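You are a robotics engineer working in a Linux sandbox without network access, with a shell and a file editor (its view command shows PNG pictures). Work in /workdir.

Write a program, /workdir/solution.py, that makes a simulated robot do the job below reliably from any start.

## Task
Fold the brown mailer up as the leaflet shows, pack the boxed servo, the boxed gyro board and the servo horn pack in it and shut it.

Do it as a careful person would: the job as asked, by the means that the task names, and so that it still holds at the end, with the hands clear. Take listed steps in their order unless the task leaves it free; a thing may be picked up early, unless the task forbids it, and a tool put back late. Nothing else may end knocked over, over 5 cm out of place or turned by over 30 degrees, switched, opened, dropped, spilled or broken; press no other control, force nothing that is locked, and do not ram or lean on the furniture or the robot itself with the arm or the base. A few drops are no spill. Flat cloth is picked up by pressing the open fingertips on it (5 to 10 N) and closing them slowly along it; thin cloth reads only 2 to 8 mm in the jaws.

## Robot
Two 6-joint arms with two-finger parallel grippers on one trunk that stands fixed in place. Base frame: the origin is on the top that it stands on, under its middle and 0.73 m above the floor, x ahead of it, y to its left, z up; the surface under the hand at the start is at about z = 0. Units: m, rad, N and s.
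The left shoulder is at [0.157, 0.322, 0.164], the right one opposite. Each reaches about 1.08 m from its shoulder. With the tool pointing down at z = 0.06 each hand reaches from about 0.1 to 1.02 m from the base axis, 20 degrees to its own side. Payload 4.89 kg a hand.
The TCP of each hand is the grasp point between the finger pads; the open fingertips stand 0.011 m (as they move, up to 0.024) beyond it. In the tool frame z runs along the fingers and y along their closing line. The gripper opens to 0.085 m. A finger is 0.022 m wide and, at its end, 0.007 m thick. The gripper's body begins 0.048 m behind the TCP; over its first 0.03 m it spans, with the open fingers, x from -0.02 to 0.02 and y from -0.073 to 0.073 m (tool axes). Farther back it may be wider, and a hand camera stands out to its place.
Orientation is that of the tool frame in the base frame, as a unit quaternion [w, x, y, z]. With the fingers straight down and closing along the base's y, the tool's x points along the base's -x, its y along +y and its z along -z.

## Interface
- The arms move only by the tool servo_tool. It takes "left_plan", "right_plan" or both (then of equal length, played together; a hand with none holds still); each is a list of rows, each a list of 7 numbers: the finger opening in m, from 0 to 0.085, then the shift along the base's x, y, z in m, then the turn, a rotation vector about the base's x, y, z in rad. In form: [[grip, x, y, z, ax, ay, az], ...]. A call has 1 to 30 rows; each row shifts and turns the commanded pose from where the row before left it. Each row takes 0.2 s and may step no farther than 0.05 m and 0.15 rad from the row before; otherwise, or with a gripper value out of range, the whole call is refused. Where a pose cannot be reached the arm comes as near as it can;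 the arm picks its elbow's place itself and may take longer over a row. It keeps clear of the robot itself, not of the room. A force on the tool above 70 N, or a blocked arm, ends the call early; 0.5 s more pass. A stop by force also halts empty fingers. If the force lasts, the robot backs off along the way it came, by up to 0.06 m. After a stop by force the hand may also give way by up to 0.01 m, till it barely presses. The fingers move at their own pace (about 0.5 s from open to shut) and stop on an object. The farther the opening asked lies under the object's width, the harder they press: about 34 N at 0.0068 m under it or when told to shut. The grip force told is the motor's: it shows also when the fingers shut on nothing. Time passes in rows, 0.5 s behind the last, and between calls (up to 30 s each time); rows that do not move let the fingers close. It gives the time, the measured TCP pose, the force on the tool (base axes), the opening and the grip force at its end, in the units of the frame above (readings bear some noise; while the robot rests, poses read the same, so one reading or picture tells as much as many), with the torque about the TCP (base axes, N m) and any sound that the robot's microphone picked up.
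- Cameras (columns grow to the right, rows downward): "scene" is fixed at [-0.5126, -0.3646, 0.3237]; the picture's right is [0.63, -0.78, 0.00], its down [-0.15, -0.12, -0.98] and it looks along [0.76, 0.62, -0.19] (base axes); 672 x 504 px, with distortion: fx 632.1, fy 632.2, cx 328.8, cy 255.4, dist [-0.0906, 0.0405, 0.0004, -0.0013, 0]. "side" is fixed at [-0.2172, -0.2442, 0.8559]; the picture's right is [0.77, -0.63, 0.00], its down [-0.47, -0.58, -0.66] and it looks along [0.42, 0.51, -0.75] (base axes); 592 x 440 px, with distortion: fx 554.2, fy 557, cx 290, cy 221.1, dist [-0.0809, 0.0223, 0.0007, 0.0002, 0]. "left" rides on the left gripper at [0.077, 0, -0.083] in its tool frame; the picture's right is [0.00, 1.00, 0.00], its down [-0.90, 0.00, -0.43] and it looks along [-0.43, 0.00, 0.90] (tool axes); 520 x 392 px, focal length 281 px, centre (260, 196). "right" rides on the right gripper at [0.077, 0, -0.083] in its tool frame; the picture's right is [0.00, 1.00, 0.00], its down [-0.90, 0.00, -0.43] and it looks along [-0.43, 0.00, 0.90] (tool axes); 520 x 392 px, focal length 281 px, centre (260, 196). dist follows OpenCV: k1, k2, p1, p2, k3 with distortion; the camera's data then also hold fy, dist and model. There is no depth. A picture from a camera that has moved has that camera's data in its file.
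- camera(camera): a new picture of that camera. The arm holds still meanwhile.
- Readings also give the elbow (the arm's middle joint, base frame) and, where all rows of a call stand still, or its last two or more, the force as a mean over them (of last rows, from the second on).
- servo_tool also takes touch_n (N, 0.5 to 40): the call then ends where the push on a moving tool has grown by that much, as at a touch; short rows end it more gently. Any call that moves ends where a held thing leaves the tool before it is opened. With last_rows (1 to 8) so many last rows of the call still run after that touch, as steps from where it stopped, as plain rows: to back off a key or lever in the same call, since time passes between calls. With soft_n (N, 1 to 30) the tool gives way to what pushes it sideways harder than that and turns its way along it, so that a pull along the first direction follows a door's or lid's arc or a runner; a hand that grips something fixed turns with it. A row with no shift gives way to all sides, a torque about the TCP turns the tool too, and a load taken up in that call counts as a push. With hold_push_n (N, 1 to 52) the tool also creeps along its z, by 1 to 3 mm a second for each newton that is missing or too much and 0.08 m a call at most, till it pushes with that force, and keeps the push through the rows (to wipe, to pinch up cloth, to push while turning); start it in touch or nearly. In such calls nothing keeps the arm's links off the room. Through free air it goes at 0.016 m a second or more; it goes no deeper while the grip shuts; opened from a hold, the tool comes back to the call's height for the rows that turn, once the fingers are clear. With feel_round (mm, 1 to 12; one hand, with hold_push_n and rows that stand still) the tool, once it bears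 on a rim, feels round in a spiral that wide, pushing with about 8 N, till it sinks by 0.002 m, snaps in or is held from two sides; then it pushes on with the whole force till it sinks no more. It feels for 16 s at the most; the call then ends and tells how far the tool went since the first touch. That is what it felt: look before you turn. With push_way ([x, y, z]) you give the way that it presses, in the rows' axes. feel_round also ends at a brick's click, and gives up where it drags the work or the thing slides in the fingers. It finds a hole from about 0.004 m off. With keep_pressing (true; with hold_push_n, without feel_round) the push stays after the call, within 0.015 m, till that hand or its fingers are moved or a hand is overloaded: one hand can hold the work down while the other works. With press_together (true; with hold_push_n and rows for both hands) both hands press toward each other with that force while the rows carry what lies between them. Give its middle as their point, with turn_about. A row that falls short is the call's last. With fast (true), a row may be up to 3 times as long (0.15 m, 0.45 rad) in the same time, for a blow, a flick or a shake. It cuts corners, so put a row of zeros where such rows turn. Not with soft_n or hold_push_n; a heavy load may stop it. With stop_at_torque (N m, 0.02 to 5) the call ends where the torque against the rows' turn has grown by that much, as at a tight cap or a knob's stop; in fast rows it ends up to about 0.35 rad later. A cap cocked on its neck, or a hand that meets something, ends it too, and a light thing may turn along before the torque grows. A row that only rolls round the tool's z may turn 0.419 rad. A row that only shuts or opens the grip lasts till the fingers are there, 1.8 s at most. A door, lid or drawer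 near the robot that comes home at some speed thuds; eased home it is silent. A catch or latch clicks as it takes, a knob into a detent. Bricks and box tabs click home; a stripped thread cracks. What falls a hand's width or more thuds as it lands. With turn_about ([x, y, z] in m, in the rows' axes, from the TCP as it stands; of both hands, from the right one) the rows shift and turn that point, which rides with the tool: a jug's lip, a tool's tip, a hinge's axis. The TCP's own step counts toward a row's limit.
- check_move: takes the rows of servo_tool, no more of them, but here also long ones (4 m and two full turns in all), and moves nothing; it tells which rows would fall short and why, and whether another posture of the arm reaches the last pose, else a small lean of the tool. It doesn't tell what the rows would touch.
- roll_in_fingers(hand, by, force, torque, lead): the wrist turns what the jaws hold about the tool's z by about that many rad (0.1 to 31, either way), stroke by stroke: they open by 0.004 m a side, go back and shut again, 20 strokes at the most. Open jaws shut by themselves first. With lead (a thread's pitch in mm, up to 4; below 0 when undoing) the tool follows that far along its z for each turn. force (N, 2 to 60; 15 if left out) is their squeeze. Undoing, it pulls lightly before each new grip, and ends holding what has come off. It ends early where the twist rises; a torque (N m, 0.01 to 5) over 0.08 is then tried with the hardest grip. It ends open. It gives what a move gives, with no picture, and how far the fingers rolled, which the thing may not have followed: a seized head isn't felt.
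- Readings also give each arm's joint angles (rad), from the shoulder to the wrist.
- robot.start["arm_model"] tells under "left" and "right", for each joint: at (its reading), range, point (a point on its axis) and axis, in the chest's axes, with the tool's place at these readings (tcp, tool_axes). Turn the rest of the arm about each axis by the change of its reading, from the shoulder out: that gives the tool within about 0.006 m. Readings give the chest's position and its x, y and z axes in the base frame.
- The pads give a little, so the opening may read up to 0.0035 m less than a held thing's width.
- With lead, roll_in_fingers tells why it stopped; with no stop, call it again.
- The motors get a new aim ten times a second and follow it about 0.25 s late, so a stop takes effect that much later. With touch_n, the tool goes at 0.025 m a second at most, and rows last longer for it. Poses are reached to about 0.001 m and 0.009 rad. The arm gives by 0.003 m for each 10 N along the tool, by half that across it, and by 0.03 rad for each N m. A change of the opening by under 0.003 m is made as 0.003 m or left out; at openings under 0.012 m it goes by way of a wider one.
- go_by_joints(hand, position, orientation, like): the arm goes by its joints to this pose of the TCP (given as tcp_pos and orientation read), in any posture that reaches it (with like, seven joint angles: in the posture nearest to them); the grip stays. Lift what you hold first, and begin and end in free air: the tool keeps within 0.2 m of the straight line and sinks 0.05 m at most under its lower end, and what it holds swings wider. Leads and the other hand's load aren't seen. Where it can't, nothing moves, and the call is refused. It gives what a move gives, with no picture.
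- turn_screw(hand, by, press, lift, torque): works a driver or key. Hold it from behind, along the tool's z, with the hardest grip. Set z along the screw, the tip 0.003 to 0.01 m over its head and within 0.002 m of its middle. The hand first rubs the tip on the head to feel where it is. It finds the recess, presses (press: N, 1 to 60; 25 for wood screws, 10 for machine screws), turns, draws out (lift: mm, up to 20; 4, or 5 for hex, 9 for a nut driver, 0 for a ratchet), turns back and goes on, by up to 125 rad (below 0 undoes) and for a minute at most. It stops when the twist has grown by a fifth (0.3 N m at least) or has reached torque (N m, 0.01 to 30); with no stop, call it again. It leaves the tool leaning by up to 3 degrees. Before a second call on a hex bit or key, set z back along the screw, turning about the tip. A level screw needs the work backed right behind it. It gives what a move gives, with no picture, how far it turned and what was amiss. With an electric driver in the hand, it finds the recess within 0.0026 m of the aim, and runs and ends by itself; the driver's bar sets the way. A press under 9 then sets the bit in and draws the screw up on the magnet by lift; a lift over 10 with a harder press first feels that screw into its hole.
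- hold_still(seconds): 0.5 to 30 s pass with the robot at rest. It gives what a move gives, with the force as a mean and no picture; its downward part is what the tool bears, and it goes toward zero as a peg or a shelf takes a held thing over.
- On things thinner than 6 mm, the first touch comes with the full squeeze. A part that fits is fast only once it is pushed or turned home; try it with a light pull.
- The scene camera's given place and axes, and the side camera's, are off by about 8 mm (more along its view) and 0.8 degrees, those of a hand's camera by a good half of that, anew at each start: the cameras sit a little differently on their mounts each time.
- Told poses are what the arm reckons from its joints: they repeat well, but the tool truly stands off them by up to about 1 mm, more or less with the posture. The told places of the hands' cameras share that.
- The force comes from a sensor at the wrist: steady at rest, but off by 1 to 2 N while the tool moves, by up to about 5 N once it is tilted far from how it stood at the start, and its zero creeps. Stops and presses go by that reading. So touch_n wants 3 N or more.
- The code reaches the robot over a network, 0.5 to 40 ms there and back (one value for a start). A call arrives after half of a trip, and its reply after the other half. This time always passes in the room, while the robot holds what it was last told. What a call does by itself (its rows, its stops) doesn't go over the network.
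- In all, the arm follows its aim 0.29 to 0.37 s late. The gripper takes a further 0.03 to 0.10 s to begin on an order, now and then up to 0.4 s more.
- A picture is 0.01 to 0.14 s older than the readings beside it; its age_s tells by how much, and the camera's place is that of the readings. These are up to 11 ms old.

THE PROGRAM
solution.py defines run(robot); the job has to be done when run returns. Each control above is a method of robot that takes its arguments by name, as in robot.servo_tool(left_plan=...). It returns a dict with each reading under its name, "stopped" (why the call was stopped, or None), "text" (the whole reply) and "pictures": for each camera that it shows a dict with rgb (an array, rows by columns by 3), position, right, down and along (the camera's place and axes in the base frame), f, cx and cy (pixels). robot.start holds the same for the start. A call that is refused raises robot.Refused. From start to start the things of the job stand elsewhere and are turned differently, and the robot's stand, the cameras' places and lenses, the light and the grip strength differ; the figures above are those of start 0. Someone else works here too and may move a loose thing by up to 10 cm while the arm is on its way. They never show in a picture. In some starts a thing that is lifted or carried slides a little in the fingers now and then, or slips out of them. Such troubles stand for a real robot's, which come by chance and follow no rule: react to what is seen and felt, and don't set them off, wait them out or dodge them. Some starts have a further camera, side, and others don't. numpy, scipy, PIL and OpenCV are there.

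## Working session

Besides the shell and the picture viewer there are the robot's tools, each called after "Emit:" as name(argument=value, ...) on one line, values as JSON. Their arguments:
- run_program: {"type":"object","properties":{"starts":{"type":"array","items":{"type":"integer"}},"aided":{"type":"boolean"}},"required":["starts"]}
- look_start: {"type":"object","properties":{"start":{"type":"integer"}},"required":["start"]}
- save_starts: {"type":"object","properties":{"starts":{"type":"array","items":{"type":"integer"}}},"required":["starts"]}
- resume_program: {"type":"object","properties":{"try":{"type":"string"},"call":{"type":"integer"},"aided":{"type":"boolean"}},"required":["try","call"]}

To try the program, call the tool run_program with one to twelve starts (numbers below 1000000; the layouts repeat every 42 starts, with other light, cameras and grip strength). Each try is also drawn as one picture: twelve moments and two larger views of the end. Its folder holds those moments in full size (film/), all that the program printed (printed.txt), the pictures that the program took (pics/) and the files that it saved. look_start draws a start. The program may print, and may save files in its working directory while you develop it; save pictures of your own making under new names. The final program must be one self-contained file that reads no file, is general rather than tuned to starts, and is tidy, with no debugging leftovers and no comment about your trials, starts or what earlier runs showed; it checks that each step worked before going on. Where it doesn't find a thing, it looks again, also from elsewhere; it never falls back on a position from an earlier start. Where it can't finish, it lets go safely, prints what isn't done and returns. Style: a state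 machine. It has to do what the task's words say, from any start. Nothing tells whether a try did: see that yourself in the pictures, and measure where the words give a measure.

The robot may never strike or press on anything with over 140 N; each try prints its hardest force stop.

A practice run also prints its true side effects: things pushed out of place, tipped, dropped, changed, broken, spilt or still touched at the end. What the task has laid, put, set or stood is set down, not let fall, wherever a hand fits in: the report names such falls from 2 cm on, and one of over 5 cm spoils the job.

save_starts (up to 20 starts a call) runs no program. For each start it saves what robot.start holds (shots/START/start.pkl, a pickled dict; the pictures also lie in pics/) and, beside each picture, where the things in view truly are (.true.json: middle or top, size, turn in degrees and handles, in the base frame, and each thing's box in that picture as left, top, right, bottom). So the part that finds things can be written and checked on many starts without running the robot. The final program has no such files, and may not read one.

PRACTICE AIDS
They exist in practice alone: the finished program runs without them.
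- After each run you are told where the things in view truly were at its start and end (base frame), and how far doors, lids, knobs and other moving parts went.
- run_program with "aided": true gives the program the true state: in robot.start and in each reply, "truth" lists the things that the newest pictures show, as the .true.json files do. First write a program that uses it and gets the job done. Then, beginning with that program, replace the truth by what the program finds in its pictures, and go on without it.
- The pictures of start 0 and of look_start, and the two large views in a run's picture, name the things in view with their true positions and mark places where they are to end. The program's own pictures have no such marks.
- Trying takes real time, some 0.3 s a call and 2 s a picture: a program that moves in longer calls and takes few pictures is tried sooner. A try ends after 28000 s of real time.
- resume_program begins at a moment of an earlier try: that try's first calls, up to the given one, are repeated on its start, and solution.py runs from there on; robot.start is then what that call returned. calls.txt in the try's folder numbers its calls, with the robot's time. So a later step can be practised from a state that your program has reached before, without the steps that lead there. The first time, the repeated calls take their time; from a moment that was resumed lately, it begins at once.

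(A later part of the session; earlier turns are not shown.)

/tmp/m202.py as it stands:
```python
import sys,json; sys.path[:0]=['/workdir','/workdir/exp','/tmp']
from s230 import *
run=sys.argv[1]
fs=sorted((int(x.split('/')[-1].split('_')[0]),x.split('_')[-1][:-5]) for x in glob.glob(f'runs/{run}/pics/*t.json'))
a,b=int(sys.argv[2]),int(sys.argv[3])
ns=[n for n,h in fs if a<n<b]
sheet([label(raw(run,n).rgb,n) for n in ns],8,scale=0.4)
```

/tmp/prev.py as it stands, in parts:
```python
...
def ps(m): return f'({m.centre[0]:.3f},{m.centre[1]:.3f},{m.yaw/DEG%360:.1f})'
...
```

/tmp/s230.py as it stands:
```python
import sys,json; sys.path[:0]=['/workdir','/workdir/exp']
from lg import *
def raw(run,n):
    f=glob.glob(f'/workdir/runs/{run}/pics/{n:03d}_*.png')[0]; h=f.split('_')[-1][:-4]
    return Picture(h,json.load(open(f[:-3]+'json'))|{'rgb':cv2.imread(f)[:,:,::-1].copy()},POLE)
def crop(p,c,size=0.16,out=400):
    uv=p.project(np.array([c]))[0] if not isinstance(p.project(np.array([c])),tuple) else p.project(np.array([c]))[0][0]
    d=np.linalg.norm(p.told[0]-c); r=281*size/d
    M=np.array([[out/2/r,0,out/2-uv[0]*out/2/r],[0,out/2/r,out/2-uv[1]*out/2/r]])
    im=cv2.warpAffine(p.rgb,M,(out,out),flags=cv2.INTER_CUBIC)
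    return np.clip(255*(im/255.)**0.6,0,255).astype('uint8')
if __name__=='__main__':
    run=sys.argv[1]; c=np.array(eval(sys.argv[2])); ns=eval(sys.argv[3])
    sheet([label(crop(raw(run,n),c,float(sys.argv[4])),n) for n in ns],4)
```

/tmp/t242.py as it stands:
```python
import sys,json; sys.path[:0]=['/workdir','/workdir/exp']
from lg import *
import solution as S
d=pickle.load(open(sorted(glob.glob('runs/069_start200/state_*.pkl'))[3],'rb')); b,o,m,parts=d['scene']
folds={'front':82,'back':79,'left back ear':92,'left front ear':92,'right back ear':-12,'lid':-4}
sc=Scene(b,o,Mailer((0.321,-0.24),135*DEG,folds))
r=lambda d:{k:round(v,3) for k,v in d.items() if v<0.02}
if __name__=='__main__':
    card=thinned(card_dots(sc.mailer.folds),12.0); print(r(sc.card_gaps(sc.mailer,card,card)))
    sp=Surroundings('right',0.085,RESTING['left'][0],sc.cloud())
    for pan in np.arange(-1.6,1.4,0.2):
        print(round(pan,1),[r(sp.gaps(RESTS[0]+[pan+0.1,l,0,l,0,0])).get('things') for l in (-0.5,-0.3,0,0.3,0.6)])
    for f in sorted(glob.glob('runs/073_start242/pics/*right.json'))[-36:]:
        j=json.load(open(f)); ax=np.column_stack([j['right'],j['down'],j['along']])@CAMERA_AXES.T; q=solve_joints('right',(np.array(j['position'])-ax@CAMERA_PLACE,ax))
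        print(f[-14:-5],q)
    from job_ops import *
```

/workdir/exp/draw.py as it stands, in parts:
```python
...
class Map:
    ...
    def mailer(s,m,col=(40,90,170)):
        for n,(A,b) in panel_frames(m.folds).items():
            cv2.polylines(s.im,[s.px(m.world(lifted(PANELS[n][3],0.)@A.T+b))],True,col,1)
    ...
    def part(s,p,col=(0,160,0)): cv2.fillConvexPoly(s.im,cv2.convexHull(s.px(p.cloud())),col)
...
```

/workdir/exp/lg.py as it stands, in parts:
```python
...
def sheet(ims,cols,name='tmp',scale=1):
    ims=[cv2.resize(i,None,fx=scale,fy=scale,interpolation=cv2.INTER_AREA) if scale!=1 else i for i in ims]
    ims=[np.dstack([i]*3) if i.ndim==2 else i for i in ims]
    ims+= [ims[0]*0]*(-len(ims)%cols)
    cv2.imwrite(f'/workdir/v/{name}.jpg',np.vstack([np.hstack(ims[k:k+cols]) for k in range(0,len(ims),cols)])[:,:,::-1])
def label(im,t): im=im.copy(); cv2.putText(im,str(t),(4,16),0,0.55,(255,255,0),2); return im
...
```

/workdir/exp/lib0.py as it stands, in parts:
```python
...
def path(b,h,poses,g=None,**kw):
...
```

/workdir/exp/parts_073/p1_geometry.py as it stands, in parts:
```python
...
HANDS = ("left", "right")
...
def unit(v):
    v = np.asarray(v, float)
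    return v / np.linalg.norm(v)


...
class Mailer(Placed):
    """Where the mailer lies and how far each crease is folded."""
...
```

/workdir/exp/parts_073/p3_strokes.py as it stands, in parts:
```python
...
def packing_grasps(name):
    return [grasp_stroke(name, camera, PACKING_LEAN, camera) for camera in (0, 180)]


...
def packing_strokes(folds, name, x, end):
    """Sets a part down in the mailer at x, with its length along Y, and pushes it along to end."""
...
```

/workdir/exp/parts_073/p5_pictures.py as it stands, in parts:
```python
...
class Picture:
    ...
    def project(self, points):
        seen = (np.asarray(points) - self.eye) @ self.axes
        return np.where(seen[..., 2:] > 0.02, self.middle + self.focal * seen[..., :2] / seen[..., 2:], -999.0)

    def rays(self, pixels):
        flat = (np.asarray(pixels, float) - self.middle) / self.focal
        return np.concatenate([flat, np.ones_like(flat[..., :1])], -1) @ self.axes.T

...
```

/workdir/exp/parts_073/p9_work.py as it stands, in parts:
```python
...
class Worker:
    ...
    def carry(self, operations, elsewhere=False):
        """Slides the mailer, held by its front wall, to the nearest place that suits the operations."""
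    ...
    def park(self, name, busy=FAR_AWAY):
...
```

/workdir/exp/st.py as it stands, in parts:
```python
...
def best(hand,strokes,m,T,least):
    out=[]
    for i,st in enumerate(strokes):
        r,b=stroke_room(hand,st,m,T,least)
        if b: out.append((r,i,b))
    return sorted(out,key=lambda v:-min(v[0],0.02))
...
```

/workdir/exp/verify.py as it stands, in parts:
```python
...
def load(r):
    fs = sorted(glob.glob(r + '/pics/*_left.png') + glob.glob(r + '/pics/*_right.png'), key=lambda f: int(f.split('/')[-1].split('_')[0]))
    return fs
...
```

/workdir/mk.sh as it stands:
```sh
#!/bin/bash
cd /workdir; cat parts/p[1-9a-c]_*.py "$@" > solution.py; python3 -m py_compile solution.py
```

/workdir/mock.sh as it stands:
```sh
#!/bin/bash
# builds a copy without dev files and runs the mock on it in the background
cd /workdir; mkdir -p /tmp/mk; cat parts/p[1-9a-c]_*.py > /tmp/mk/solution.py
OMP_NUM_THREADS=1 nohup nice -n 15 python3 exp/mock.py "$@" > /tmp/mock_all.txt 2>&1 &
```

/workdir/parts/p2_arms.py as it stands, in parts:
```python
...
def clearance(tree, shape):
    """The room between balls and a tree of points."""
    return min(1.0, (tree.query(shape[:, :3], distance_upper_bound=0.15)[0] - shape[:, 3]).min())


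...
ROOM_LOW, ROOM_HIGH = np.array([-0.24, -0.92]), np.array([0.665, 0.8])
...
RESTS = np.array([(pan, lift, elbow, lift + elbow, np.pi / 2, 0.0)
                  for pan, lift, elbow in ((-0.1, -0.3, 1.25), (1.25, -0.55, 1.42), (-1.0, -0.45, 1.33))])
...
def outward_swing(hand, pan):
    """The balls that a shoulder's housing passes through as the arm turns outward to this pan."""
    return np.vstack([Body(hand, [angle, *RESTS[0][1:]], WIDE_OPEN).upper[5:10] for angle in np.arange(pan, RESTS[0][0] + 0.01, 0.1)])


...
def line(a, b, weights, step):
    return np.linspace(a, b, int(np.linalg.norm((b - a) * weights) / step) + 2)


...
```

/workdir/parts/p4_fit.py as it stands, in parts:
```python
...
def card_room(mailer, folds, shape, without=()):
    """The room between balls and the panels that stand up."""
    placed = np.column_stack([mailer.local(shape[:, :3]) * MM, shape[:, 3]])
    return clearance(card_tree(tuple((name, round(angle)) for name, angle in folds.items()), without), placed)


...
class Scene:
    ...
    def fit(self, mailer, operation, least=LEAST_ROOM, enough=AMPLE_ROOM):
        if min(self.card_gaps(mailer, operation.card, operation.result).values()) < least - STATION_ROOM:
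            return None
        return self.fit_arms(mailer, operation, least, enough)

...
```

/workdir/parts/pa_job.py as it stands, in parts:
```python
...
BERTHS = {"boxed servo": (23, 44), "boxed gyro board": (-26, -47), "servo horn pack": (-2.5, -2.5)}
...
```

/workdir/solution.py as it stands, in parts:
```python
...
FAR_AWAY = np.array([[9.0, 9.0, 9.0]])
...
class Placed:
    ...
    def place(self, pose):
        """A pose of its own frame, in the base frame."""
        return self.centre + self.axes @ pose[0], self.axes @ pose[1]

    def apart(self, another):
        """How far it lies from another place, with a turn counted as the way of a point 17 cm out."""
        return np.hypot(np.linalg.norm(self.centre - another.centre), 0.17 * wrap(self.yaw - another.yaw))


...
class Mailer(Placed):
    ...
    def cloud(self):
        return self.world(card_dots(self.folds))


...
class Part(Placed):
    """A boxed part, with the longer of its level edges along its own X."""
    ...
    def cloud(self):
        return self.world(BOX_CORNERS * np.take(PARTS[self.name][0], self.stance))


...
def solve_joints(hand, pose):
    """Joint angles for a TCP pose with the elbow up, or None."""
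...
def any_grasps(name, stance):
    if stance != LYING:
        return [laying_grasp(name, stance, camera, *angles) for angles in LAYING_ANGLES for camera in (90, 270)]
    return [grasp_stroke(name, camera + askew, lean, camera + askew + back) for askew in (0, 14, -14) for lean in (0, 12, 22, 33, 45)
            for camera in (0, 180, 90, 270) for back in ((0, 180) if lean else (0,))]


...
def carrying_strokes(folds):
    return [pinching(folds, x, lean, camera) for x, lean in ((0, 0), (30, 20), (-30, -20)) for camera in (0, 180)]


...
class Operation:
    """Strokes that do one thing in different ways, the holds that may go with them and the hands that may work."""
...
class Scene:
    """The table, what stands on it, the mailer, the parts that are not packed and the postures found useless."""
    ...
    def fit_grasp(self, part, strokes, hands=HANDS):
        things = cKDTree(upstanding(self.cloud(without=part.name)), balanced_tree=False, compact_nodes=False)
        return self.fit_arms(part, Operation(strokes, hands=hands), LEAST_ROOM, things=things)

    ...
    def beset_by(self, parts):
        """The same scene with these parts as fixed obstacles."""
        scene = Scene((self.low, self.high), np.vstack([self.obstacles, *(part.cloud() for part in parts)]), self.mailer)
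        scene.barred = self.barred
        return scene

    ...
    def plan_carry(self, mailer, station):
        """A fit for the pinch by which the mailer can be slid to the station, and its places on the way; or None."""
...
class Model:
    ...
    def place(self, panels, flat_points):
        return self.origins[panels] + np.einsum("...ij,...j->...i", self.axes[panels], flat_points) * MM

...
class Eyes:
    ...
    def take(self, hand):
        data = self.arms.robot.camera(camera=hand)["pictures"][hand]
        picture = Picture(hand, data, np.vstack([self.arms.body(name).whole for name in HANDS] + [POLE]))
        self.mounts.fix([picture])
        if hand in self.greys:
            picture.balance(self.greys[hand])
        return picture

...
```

View /workdir/v/tmp.jpg

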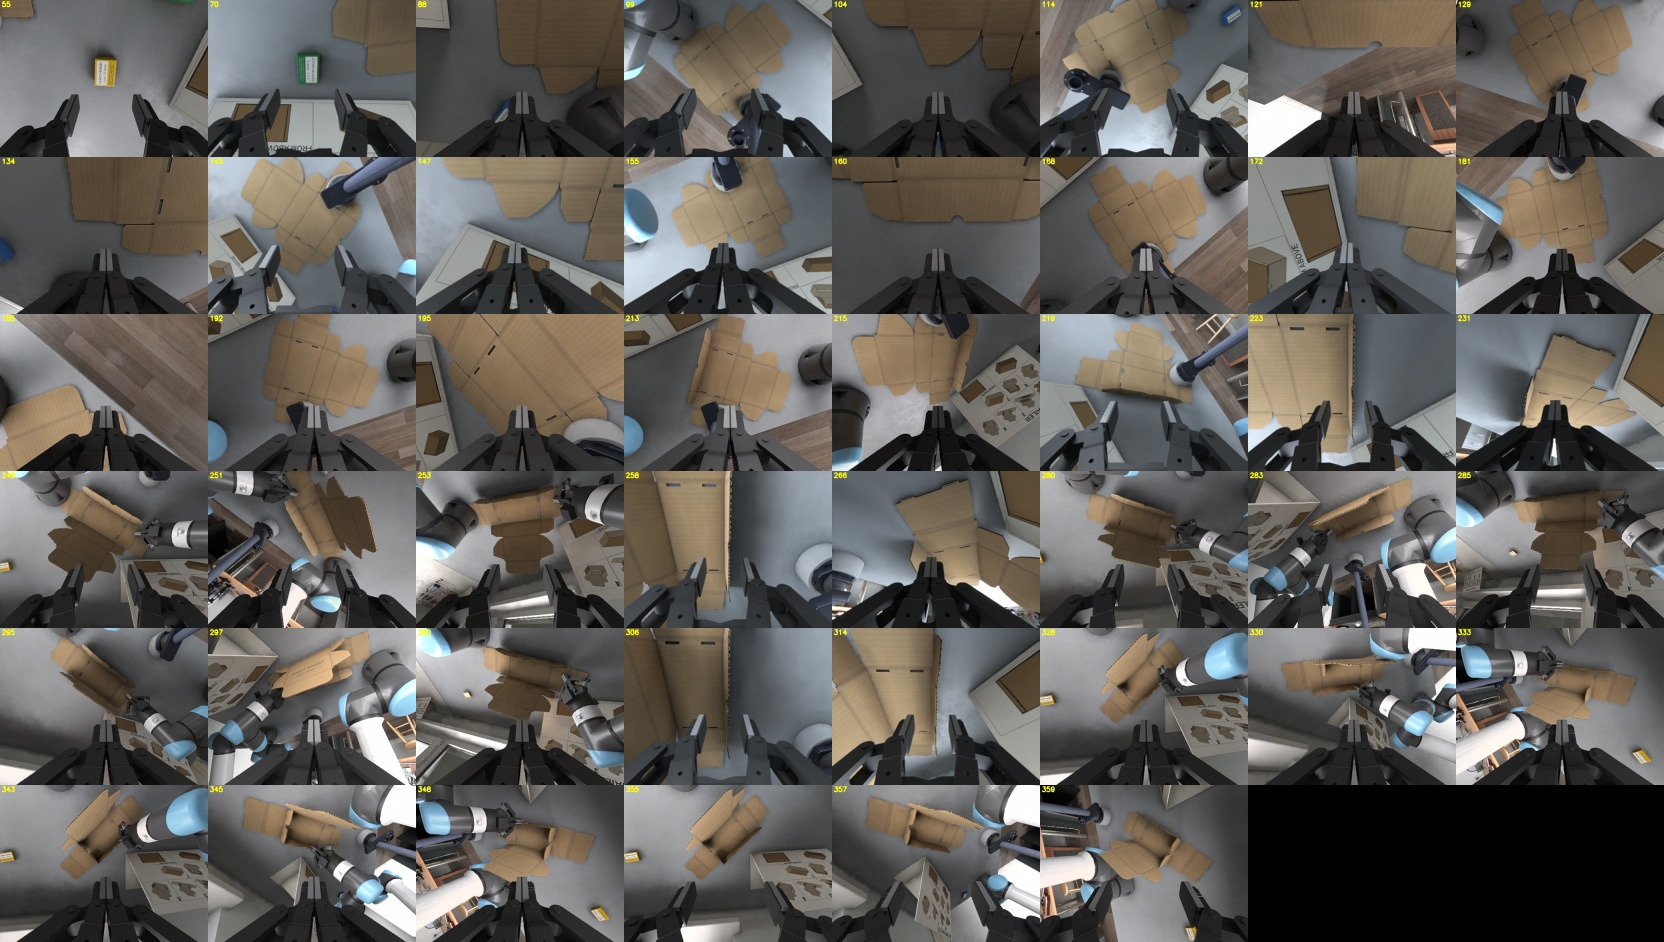

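```bash
cd /workdir && sleep 30; cat /tmp/v242.txt
```

```text
(0.36, -0.64) None 0.3
(0.16, -0.64) None 0.5
(0.4, -0.6) None 0.8
(0.28, -0.68) None 1.0
(0.48, -0.6) ('right', array([-0.2905,  0.208 ,  2.2604,  2.5879,  2.349 ,  1.4014])) 1.2
```

```bash
cd /workdir && cat /tmp/v242.txt | tail -1; python3 - <<'EOF'
import sys; sys.path.insert(0,'exp'); from ed import sub
sub('4','''    def beset_by(self, parts):
        """The same scene with these parts as fixed obstacles."""
        scene = Scene((self.low, self.high), np.vstack([self.obstacles, *(part.cloud() for part in parts)]), self.mailer)
        scene.barred = self.barred
        return scene

    def plan_move(self, operations, parts, least_way):
        """A carry to a place well away from the parts that suits the first operation and, if it can be, the later ones."""
        spots = np.vstack([FAR_AWAY, *(part.cloud() for part in parts)])[:, :2]
        for count in range(len(operations), 0, -1) or [0]:
            stations = (station for station in self.stations([Operation(carrying_strokes(self.mailer.folds)), *operations[:count]], self.mailer, 0.012)
                        if station.apart(self.mailer) >= least_way and cdist(station.cloud()[:, :2], spots).min() > 0.06)
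            for station in itertools.islice(stations, 6):
                if plan := self.plan_carry(self.mailer, station):
                    return plan
        return None
''','''    def variant(self, mailer, fixed=()):
        """The same scene with the mailer at another place, or with some parts as fixed obstacles."""
        scene = Scene((self.low, self.high), np.vstack([self.obstacles, *(part.cloud() for part in fixed)]), mailer)
        scene.parts, scene.barred = self.parts, self.barred
        return scene

    def jammed(self):
        """The parts that no hand can take."""
        return [part for part in self.parts.values() if not self.fit_grasp(part, any_grasps(part.name, part.stance))]

    def plan_move(self, operations, jammed, least_way):
        """A carry, clear of the jammed parts, to a place that suits as many of the operations as can be, or else frees the parts."""
        scene, spots = self.variant(self.mailer, jammed), np.vstack([FAR_AWAY, *(part.cloud() for part in jammed)])[:, :2]
        carrying = Operation(carrying_strokes(self.mailer.folds))
        for count in range(len(operations), -1, -1):
            stations = (station for station in scene.stations([carrying, *operations[:count]], self.mailer, 0.012)
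                        if station.apart(self.mailer) >= least_way and cdist(station.cloud()[:, :2], spots).min() > 0.06
                        and (count or not self.variant(station).jammed()))
            for station in itertools.islice(stations, 6):
                if plan := scene.plan_carry(self.mailer, station):
                    return plan
        return None
''')
sub('9','''        jammed = [part for part in scene.parts.values() if not scene.fit_grasp(part, any_grasps(part.name, part.stance))]
        plan = scene.beset_by(jammed).plan_move(operations, jammed, 0.07 * elsewhere)
''','''        jammed = scene.jammed()
        plan = scene.plan_move(operations, jammed, 0.07 * elsewhere)
''')
EOF
./mk.sh; grep -n "beset_by" solution.py exp/*.py | grep -v solution_0; cat > /tmp/w242.py <<'EOF'
import sys; sys.path[:0]=['/tmp']
from t242 import *
f=sc.mailer.folds
def q(h,fr,st): return solve_joints(h,fr.place(st.parts['come'][0][0]))
t=time.time()
sc.parts={'servo horn pack':Part('servo horn pack',(0.36,-0.64),1.645),'boxed servo':Part('boxed servo',(0.261,0.444),1.0),'boxed gyro board':Part('boxed gyro board',(0.52,0.48),0.)}
J=sc.jammed(); print([p.name for p in J])
plan=sc.plan_move([],J,0)
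print('plan',plan and (plan[0].hand,plan[0].rest,q(plan[0].hand,sc.mailer,plan[0].stroke),ps(plan[1][-1])),round(time.time()-t,1),flush=True)
EOF
OMP_NUM_THREADS=1 timeout 100 python3 /tmp/w242.py; cat /tmp/v242.txt | tail -1
```

```text
plan ('left', 0, array([0.9233, 0.5357, 1.4475, 1.9832, 1.5708, 0.1379]), '(0.320,-0.240,105.0)') 84.6
['servo horn pack']
plan ('left', 0, array([0.9233, 0.5357, 1.4475, 1.9832, 1.5708, 0.1379]), '(0.360,-0.280,120.0)') 1.9
plan ('left', 0, array([0.9233, 0.5357, 1.4475, 1.9832, 1.5708, 0.1379]), '(0.320,-0.240,105.0)') 84.6
```

```bash
cd /workdir && python3 - <<'EOF'
import sys; sys.path.insert(0,'exp'); from ed import sub
sub('4','''        swing = outward_swing(hand, min(RESTS[0][0], round(chain[0][0][0], 1)))
        if min(clearance(things, swing), card_room(frame, stroke.folds, swing)) < 0.012 + min(least, 0.0):
            return -1.0, []
''','''        if (pan := round(chain[0][0][0], 1)) < RESTS[0][0]:
            swing = outward_swing(hand, pan)
            if min(clearance(things, swing), card_room(frame, stroke.folds, swing)) < 0.012 + min(least, 0.0):
                return -1.0, []
''')
sub('a','''        if not hands:
            self.park(name)
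            return
''','''        if not hands:
            if scene.parts[name] in scene.jammed():
                self.carry([])
            else:
                self.park(name)
            return
''')
EOF
./mk.sh; ./mock.sh 32 34 20 0 1 2 3 4 5 6 7 8 9 10 11 12 13 14 15 16; cat > /tmp/x200.py <<'EOF'
import sys,json; sys.path[:0]=['/workdir','/workdir/exp']
from lg import *
b,o,m,p=pickle.load(open('/tmp/s200.pkl','rb')); sc=Scene(b,o,Mailer(*m)); name='servo horn pack'; sc.parts={name:Part(name,*p)}
t=time.time(); J=sc.jammed(); print([p.name for p in J], ps(sc.mailer))
plan=sc.plan_move([],J,0); print(plan and ps(plan[1][-1]),round(time.time()-t,1))
sc.mailer=plan[1][-1]; hands=[h for h in HANDS if sc.fit_grasp(sc.parts[name],packing_grasps(name),(h,))]; print(hands)
print(bool(sc.fit(sc.mailer,Operation(packing_strokes(sc.mailer.folds,name,*BERTHS[name]),hands=hands))))
EOF
OMP_NUM_THREADS=1 timeout 100 python3 /tmp/x200.py
```

```text
['servo horn pack'] (0.318,-0.321,120.0)
(0.320,-0.320,120.0) 0.7
[]
False
```

```bash
cd /workdir && grep -n "" runs/073_start213/printed.txt | cut -c1-120 | sed -n 1,50p | tr '\n' ';'; echo; grep -v "servo_tool$\|camera$\|hold_still$" runs/073_start213/calls.txt | head; grep -v "servo_tool$\|camera$\|hold_still$" runs/068_start192/calls.txt | head
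```

```text
1:search;2:place_blank;3:place_blank;4:place_blank;5:place_blank;6:place_blank;7:place_blank;8:raise_front;9:raise_back;10:raise_back;11:press_back;12:fold_ear left back;13:fold_ear right back;14:  the right arm met something on its way;15:recover;16:fold_ear left front;17:fold_ear right back;18:  the right hand was stopped;19:recover;20:fold_ear right back;21:fold_ear right front;22:lift_side right;23:right_back right;24:right_back right;25:right_back right;26:roll_side right;27:lift_side left;28:roll_side left;29:pack boxed servo;30:pack boxed servo;31:pack boxed gyro board;32:pack servo horn pack;33:fold_wing right;34:fold_wing left;35:  the mailer is not where it was;36:recover;37:fold_wing left;38:bend_flap;39:shut_lid;40:The mailer is packed and shut.;
```

```bash
cd /workdir && python3 - <<'EOF'
import sys; sys.path.insert(0,'exp'); from ed import sub
sub('a','self.carry([])','self.carry([], elsewhere=True)')
EOF
./mk.sh; python3 /tmp/m202.py 073_start213 250 430; cat /tmp/mock_all.txt
```

```text
(no output)
```

View /workdir/v/tmp.jpg

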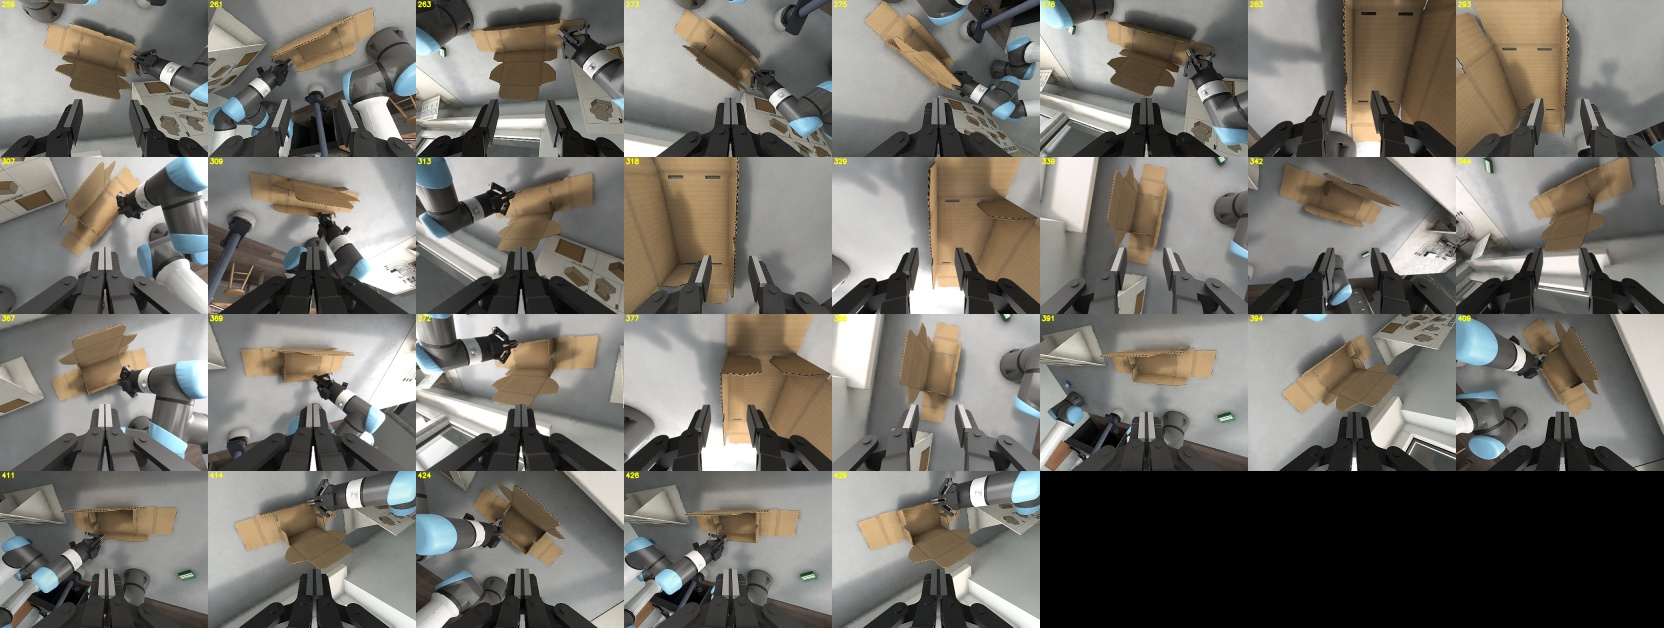

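View /workdir/runs/073_start213/film.png

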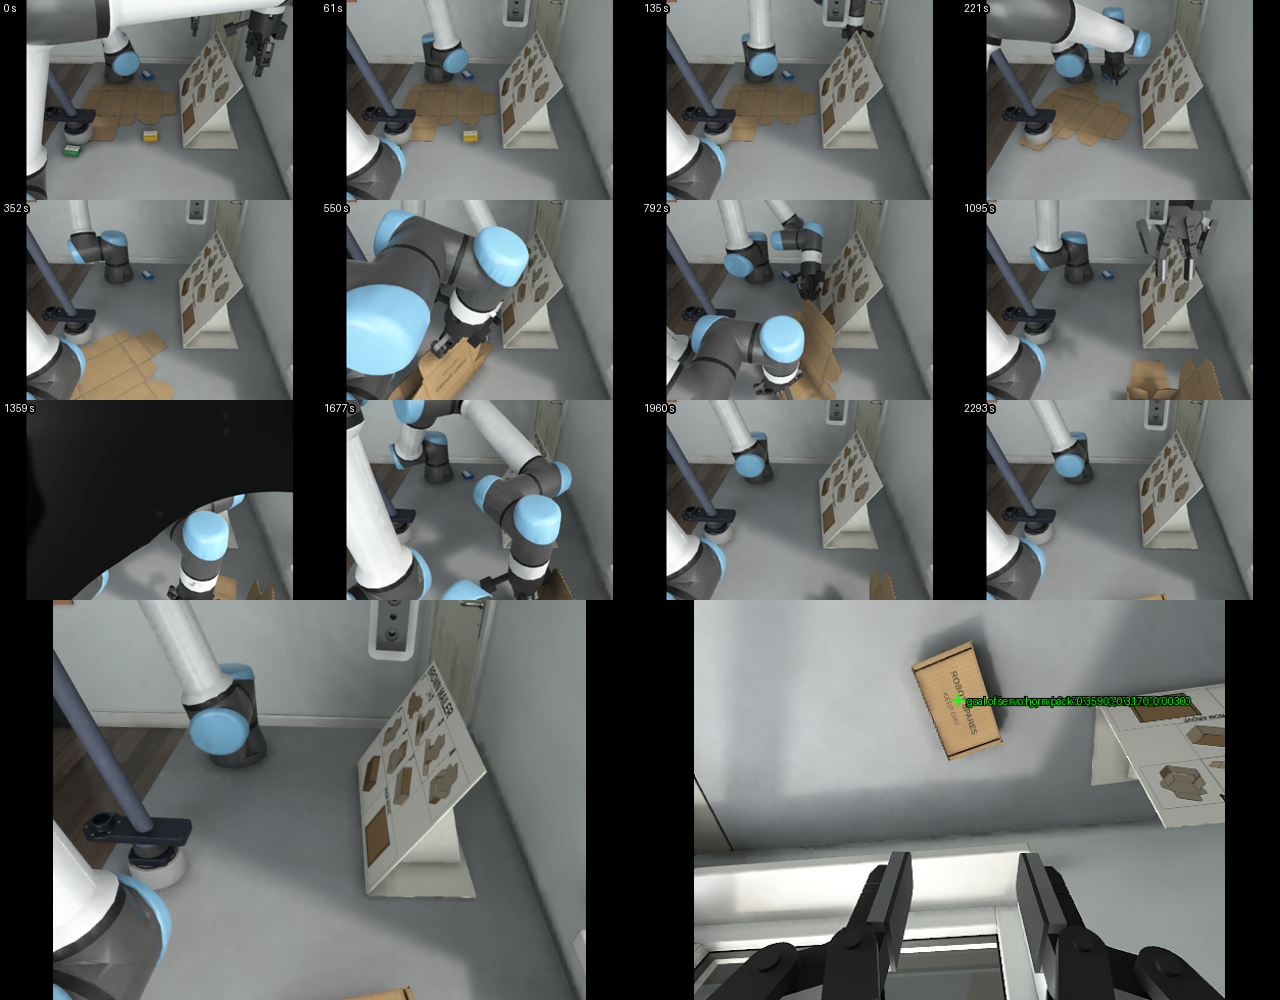

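```bash
cd /workdir && cat > /tmp/sill.py <<'EOF'
import sys,json; sys.path[:0]=['/workdir','/workdir/exp','/tmp']
from s230 import *
run='073_start213'
def grid(im):
    im=im.copy()
    for x in range(0,520,50): cv2.line(im,(x,0),(x,391),(0,255,255),1); cv2.putText(im,str(x),(x+2,385),0,0.35,(255,0,0),1)
    for y in range(0,392,50): cv2.line(im,(0,y),(519,y),(0,255,255),1); cv2.putText(im,str(y),(2,y+10),0,0.35,(255,0,0),1)
    return im
sheet([label(grid(raw(run,n).rgb),'      %d'%n) for n in (339,388,394,414,344,313)],3,scale=1.2)
EOF
python3 /tmp/sill.py; cat parts/p6_room.py | sed -n 1,133p | grep -n "def standing_points" -A50; cat /tmp/mock_all.txt
```

```text
52:def standing_points(first, second):
53-    """Points on things that stand up from the table, from two pictures taken a little apart."""
54-    here, there = texture(first), texture(second)
55-    corners = np.float32([[100, 100], [400, 100], [400, 300], [100, 300]])
56-
57-    def mean(image):
58-        return cv2.blur(image, (11, 11))
59-
60-    def likeness(height):
61-        warp = cv2.getPerspectiveTransform(np.float32(second.project(first.ground(corners, height))), corners)
62-        moved, clear = (cv2.warpPerspective(image, warp, here.shape[::-1]) for image in (there, second.clear))
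63-        both = cv2.erode(first.clear * clear, np.ones((11, 11)))
64-        return both * mean(here * moved) / np.sqrt((mean(here ** 2) + GRAIN ** 2) * (mean(moved ** 2) + GRAIN ** 2))
65-
66-    heights = first.eye[2] * (1 - 1 / np.arange(0.92, 2.3, 0.025))
67-    scores = np.array([likeness(height) for height in heights])
68-    best, top = scores.argmax(0), scores.max(0)
69-    rival = np.where(np.abs(np.arange(len(heights))[:, None, None] - best) > 3, scores, 0).max(0)
70-    standing = (top > 0.7) & (top > rival + 0.15) & (heights[best] > 0.035) & (best < len(heights) - 1)
71-    return first.ground(first.pixels[standing], heights[best[standing], None])
72-
73-
74-def obstacle_cloud(points):
75-    """Thins the points out, drops strays, and carries all but the pole's clamp down to the table; low ones get a skirt."""
76-    cells, counts = np.unique(np.round(points / 0.015), axis=0, return_counts=True)
77-    cells = cells[counts >= 8] * 0.015
78-    if len(cells):
79-        tree = cKDTree(cells)
80-        cells = cells[np.logical_and(*(tree.query_ball_point(cells, reach, return_length=True) >= least for reach, least in ((0.04, 8), (0.1, 36))))]
81-    loose = cells[np.linalg.norm(cells[:, :2] - CLAMP, axis=1) > 0.075]
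82-    columns = [loose * [1, 1, share] for share in np.linspace(0, 1, 14)]
83-    skirts = [loose[loose[:, 2] < 0.05] * [1, 1, 0] + 0.022 * heading(angle) for angle in np.arange(8) * np.pi / 4]
84-    return thinned(np.vstack([cells, *columns, *skirts, FAR_AWAY]), 0.0075)
85-
86-
87-# ---------------------------------------------------------------- finding the parts
88-
89-BEARINGS = np.array([heading(angle)[:2] for angle in np.arange(24) * np.pi / 12])
90-INSIDE = lifted(list(itertools.product(range(-81, 82, 3), range(-51, 52, 3))), 20.0)
91-
92-
93-def part_colour(picture, name):
94-    """How strongly each pixel has this part's colour."""
95-    first_hue, last_hue = PARTS[name][1]
96-    strength, hue = cv2.cartToPolar(picture.warm, 3 * picture.green, angleInDegrees=True)
97-    return strength * ((hue > first_hue) & (hue < last_hue) & (picture.shade.max(2) > np.log(20)))
98-
99-
100-def lies_within(pictures, name, mailer):
101-    """Whether a patch of the part's colour shows on the mailer's floor."""
102-    spots, model, areas = mailer.world(INSIDE), Model(mailer), [0.0]
```

View /workdir/v/tmp.jpg

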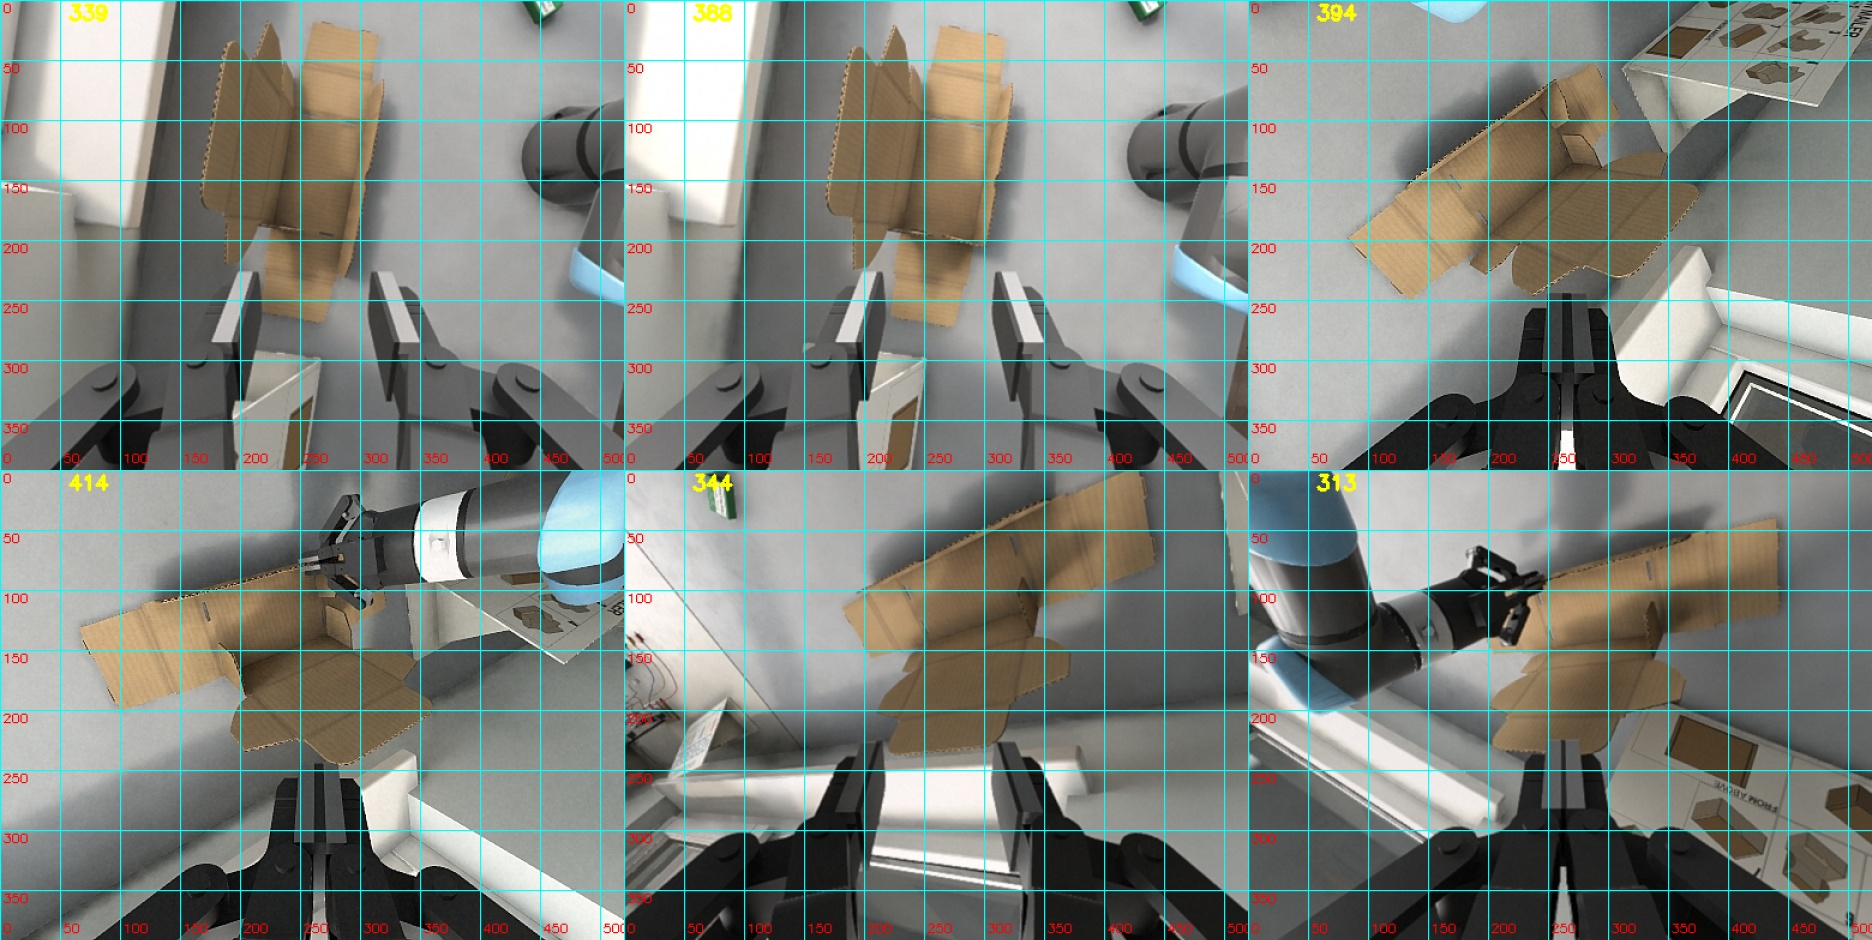

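```bash
cd /workdir && cat > /tmp/sill2.py <<'EOF'
import sys,json; sys.path[:0]=['/workdir','/workdir/exp','/tmp']
from s230 import *
run='073_start213'
def tri(obs):
    A=np.zeros((3,3));b=np.zeros(3);R=[]
    for n,uv in obs:
        p=raw(run,n); d=unit(p.rays(np.array([uv],float))[0]); P=np.eye(3)-np.outer(d,d); A+=P; b+=P@p.eye; R.append((P,p.eye))
    x=np.linalg.solve(A,b); return x,[round(np.linalg.norm(P@(x-e)),4) for P,e in R]
print(tri([(339,(102,189)),(394,(378,207)),(414,(346,237)),(344,(378,246))]))
print(tri([(339,(116,190)),(394,(360,206)),(414,(333,233)),(344,(378,230))]))
print(tri([(339,(62,187)),(394,(386,238)),(414,(347,268))]))
EOF
python3 /tmp/sill2.py; cat /tmp/mock_all.txt; ls shots | head -50 | tr '\n' ' '
```

```text
(array([ 0.6485, -0.2059,  0.1546]), [0.0054, 0.0059, 0.0021, 0.0055])
(array([ 0.6484, -0.2071,  0.1211]), [0.0057, 0.0052, 0.0058, 0.0047])
(array([ 0.7126, -0.2115,  0.1545]), [0.0164, 0.0124, 0.0059])
0 1 10 11 12 13 14 15 16 17 18 19 2 20 21 22 23 24 25 26 27 28 29 3 30 31 32 33 34 35 36 37 38 39 4 40 41 42 43 44 45 46 47 5 6 7 8 9 
```

```bash
cd /workdir && pkill -f exp/mock.py; python3 - <<'EOF'
import sys; sys.path.insert(0,'exp'); from ed import sub
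sub('2','''            "room": min((flat - radii - ROOM_LOW).min(), (ROOM_HIGH - flat - radii).min()),
''','''            "room": min((flat - radii - ROOM_LOW).min(), (ROOM_HIGH - flat - radii).min()),
            "sill": (np.hypot(np.maximum(SILL_EDGE - self.whole[:, 0], 0), self.whole[:, 2] - np.clip(self.whole[:, 2], *SILL_HEIGHTS))
                     - self.whole[:, 3]).min() - 0.004,
''')
sub('2','''ROOM_LOW, ROOM_HIGH = np.array([-0.24, -0.92]), np.array([0.665, 0.8])
''','''ROOM_LOW, ROOM_HIGH = np.array([-0.24, -0.92]), np.array([0.665, 0.8])
# The wall ahead may have a window, whose sill juts out.
SILL_EDGE, SILL_HEIGHTS = 0.645, (0.12, 0.158)
''')
EOF
./mk.sh; ./mock.sh 3 32 34 24 20 0 2 6 7 8 9 10 12 13 14 16 17 18 19 22 25 26 27 28 30; cat > /tmp/win.py <<'EOF'
import sys,json; sys.path[:0]=['/workdir','/workdir/exp','/tmp']
from s230 import *
ims=[]
for r in sorted(glob.glob('runs/073_*')+glob.glob('runs/068_*')):
    run=r[5:]; best=None
    for f in glob.glob(f'{r}/pics/*t.json'):
        j=json.load(open(f)); ax=np.column_stack([j['right'],j['down'],j['along']]); c=(np.array([[0.65,-0.2,0.15],[0.65,-0.5,0.15],[0.65,0.1,0.15]])-j['position'])@ax
        if (c[:,2]<0.1).any(): continue
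        s=np.abs(c[:,:2]/c[:,2:]-[0,-0.15]).max()
        if best is None or s<best[0]: best=(s,f)
    n=int(best[1].split('/')[-1].split('_')[0]); ims.append(label(raw(run,n).rgb,f'{run[9:]} L{int(run[9:])%42} #{n}'))
sheet(ims,6,scale=0.6)
EOF
python3 /tmp/win.py
```

```text
(no output)
```

View /workdir/v/tmp.jpg

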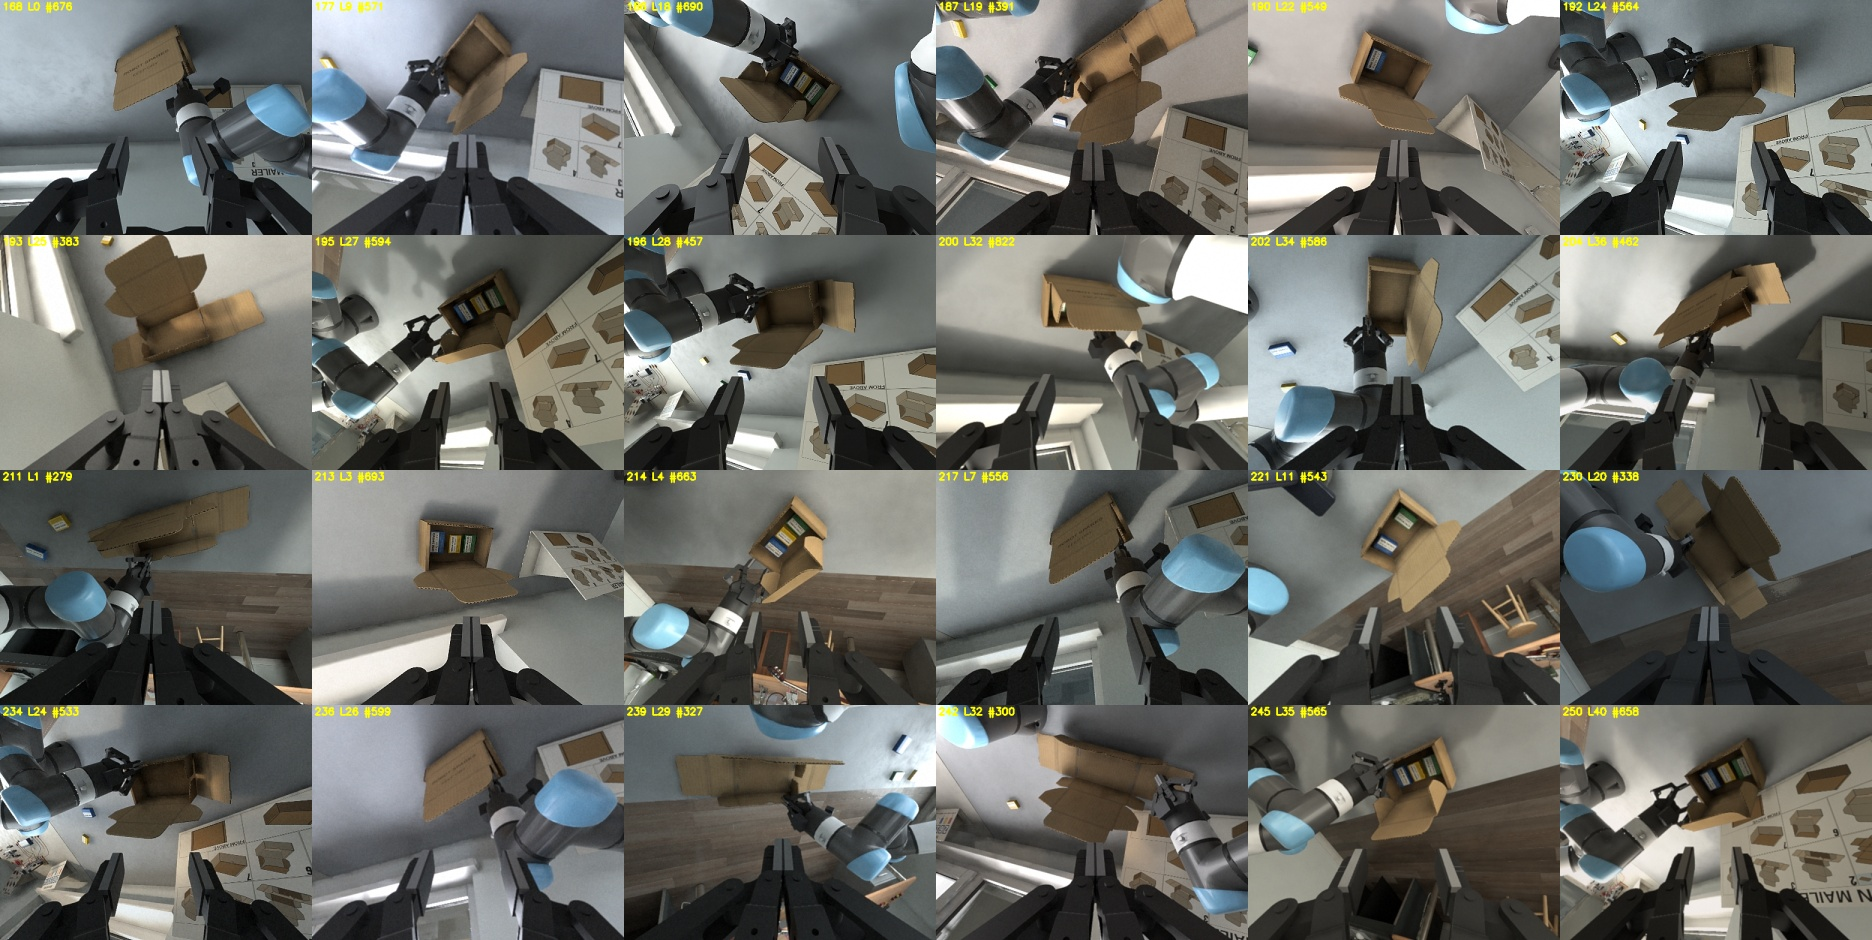

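```bash
cd /workdir && cat > /tmp/win2.py <<'EOF'
import sys,json; sys.path[:0]=['/workdir','/workdir/exp','/tmp']
from s230 import *
ims=[]
for run,n in [('068_start193',383),('068_start186',690),('068_start177',571),('068_start190',549),('068_start200',822),('073_start213',693),('073_start217',556),('073_start236',599),('073_start242',300),('073_start234',533),('068_start187',391),('068_start168',676)]:
    p=raw(run,n); im=p.rgb.copy()
    for x,z,c in ((0.6485,0.1546,(255,0,0)),(0.6485,0.121,(0,0,255))):
        for uv in p.project(np.array([[x,y,z] for y in np.arange(-0.9,-0.2,0.025)])): cv2.circle(im,tuple(np.int32(uv).tolist()),1,c,-1)
    ims.append(label(im[100:],run[9:]))
sheet(ims,4,scale=0.95)
EOF
python3 /tmp/win2.py; cat /tmp/mock_all.txt
```

```text
(no output)
```

View /workdir/v/tmp.jpg

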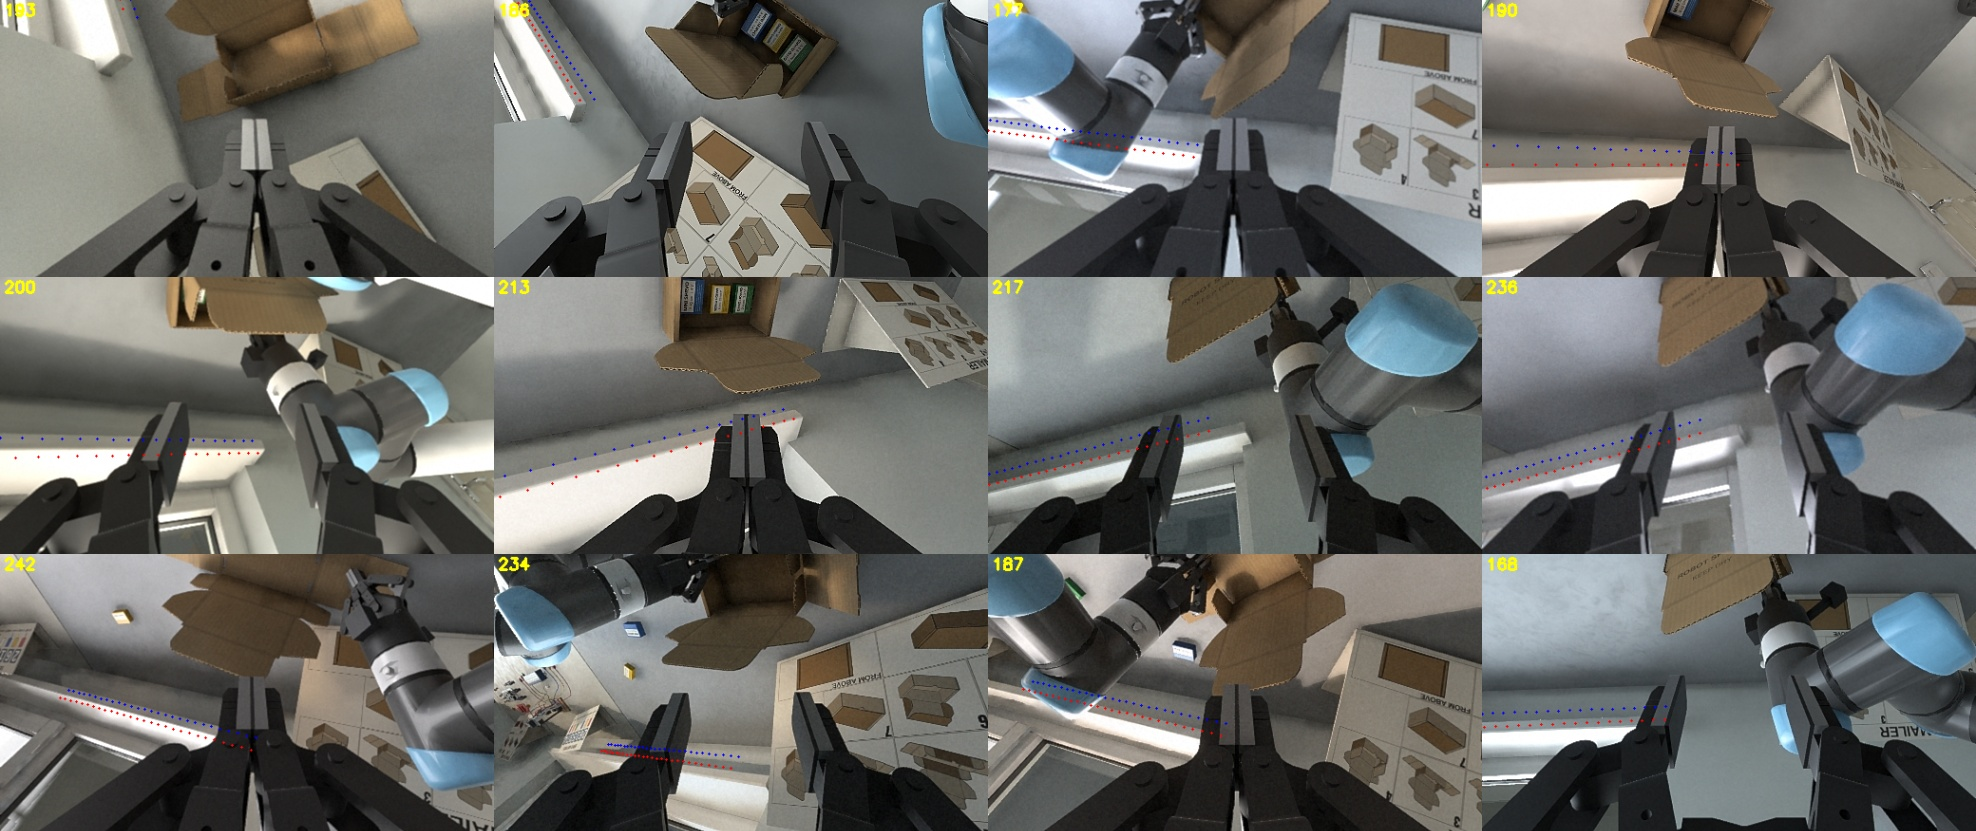

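```bash
cd /workdir && sleep 240; cat /tmp/mock_all.txt
```

```text
(no output)
```

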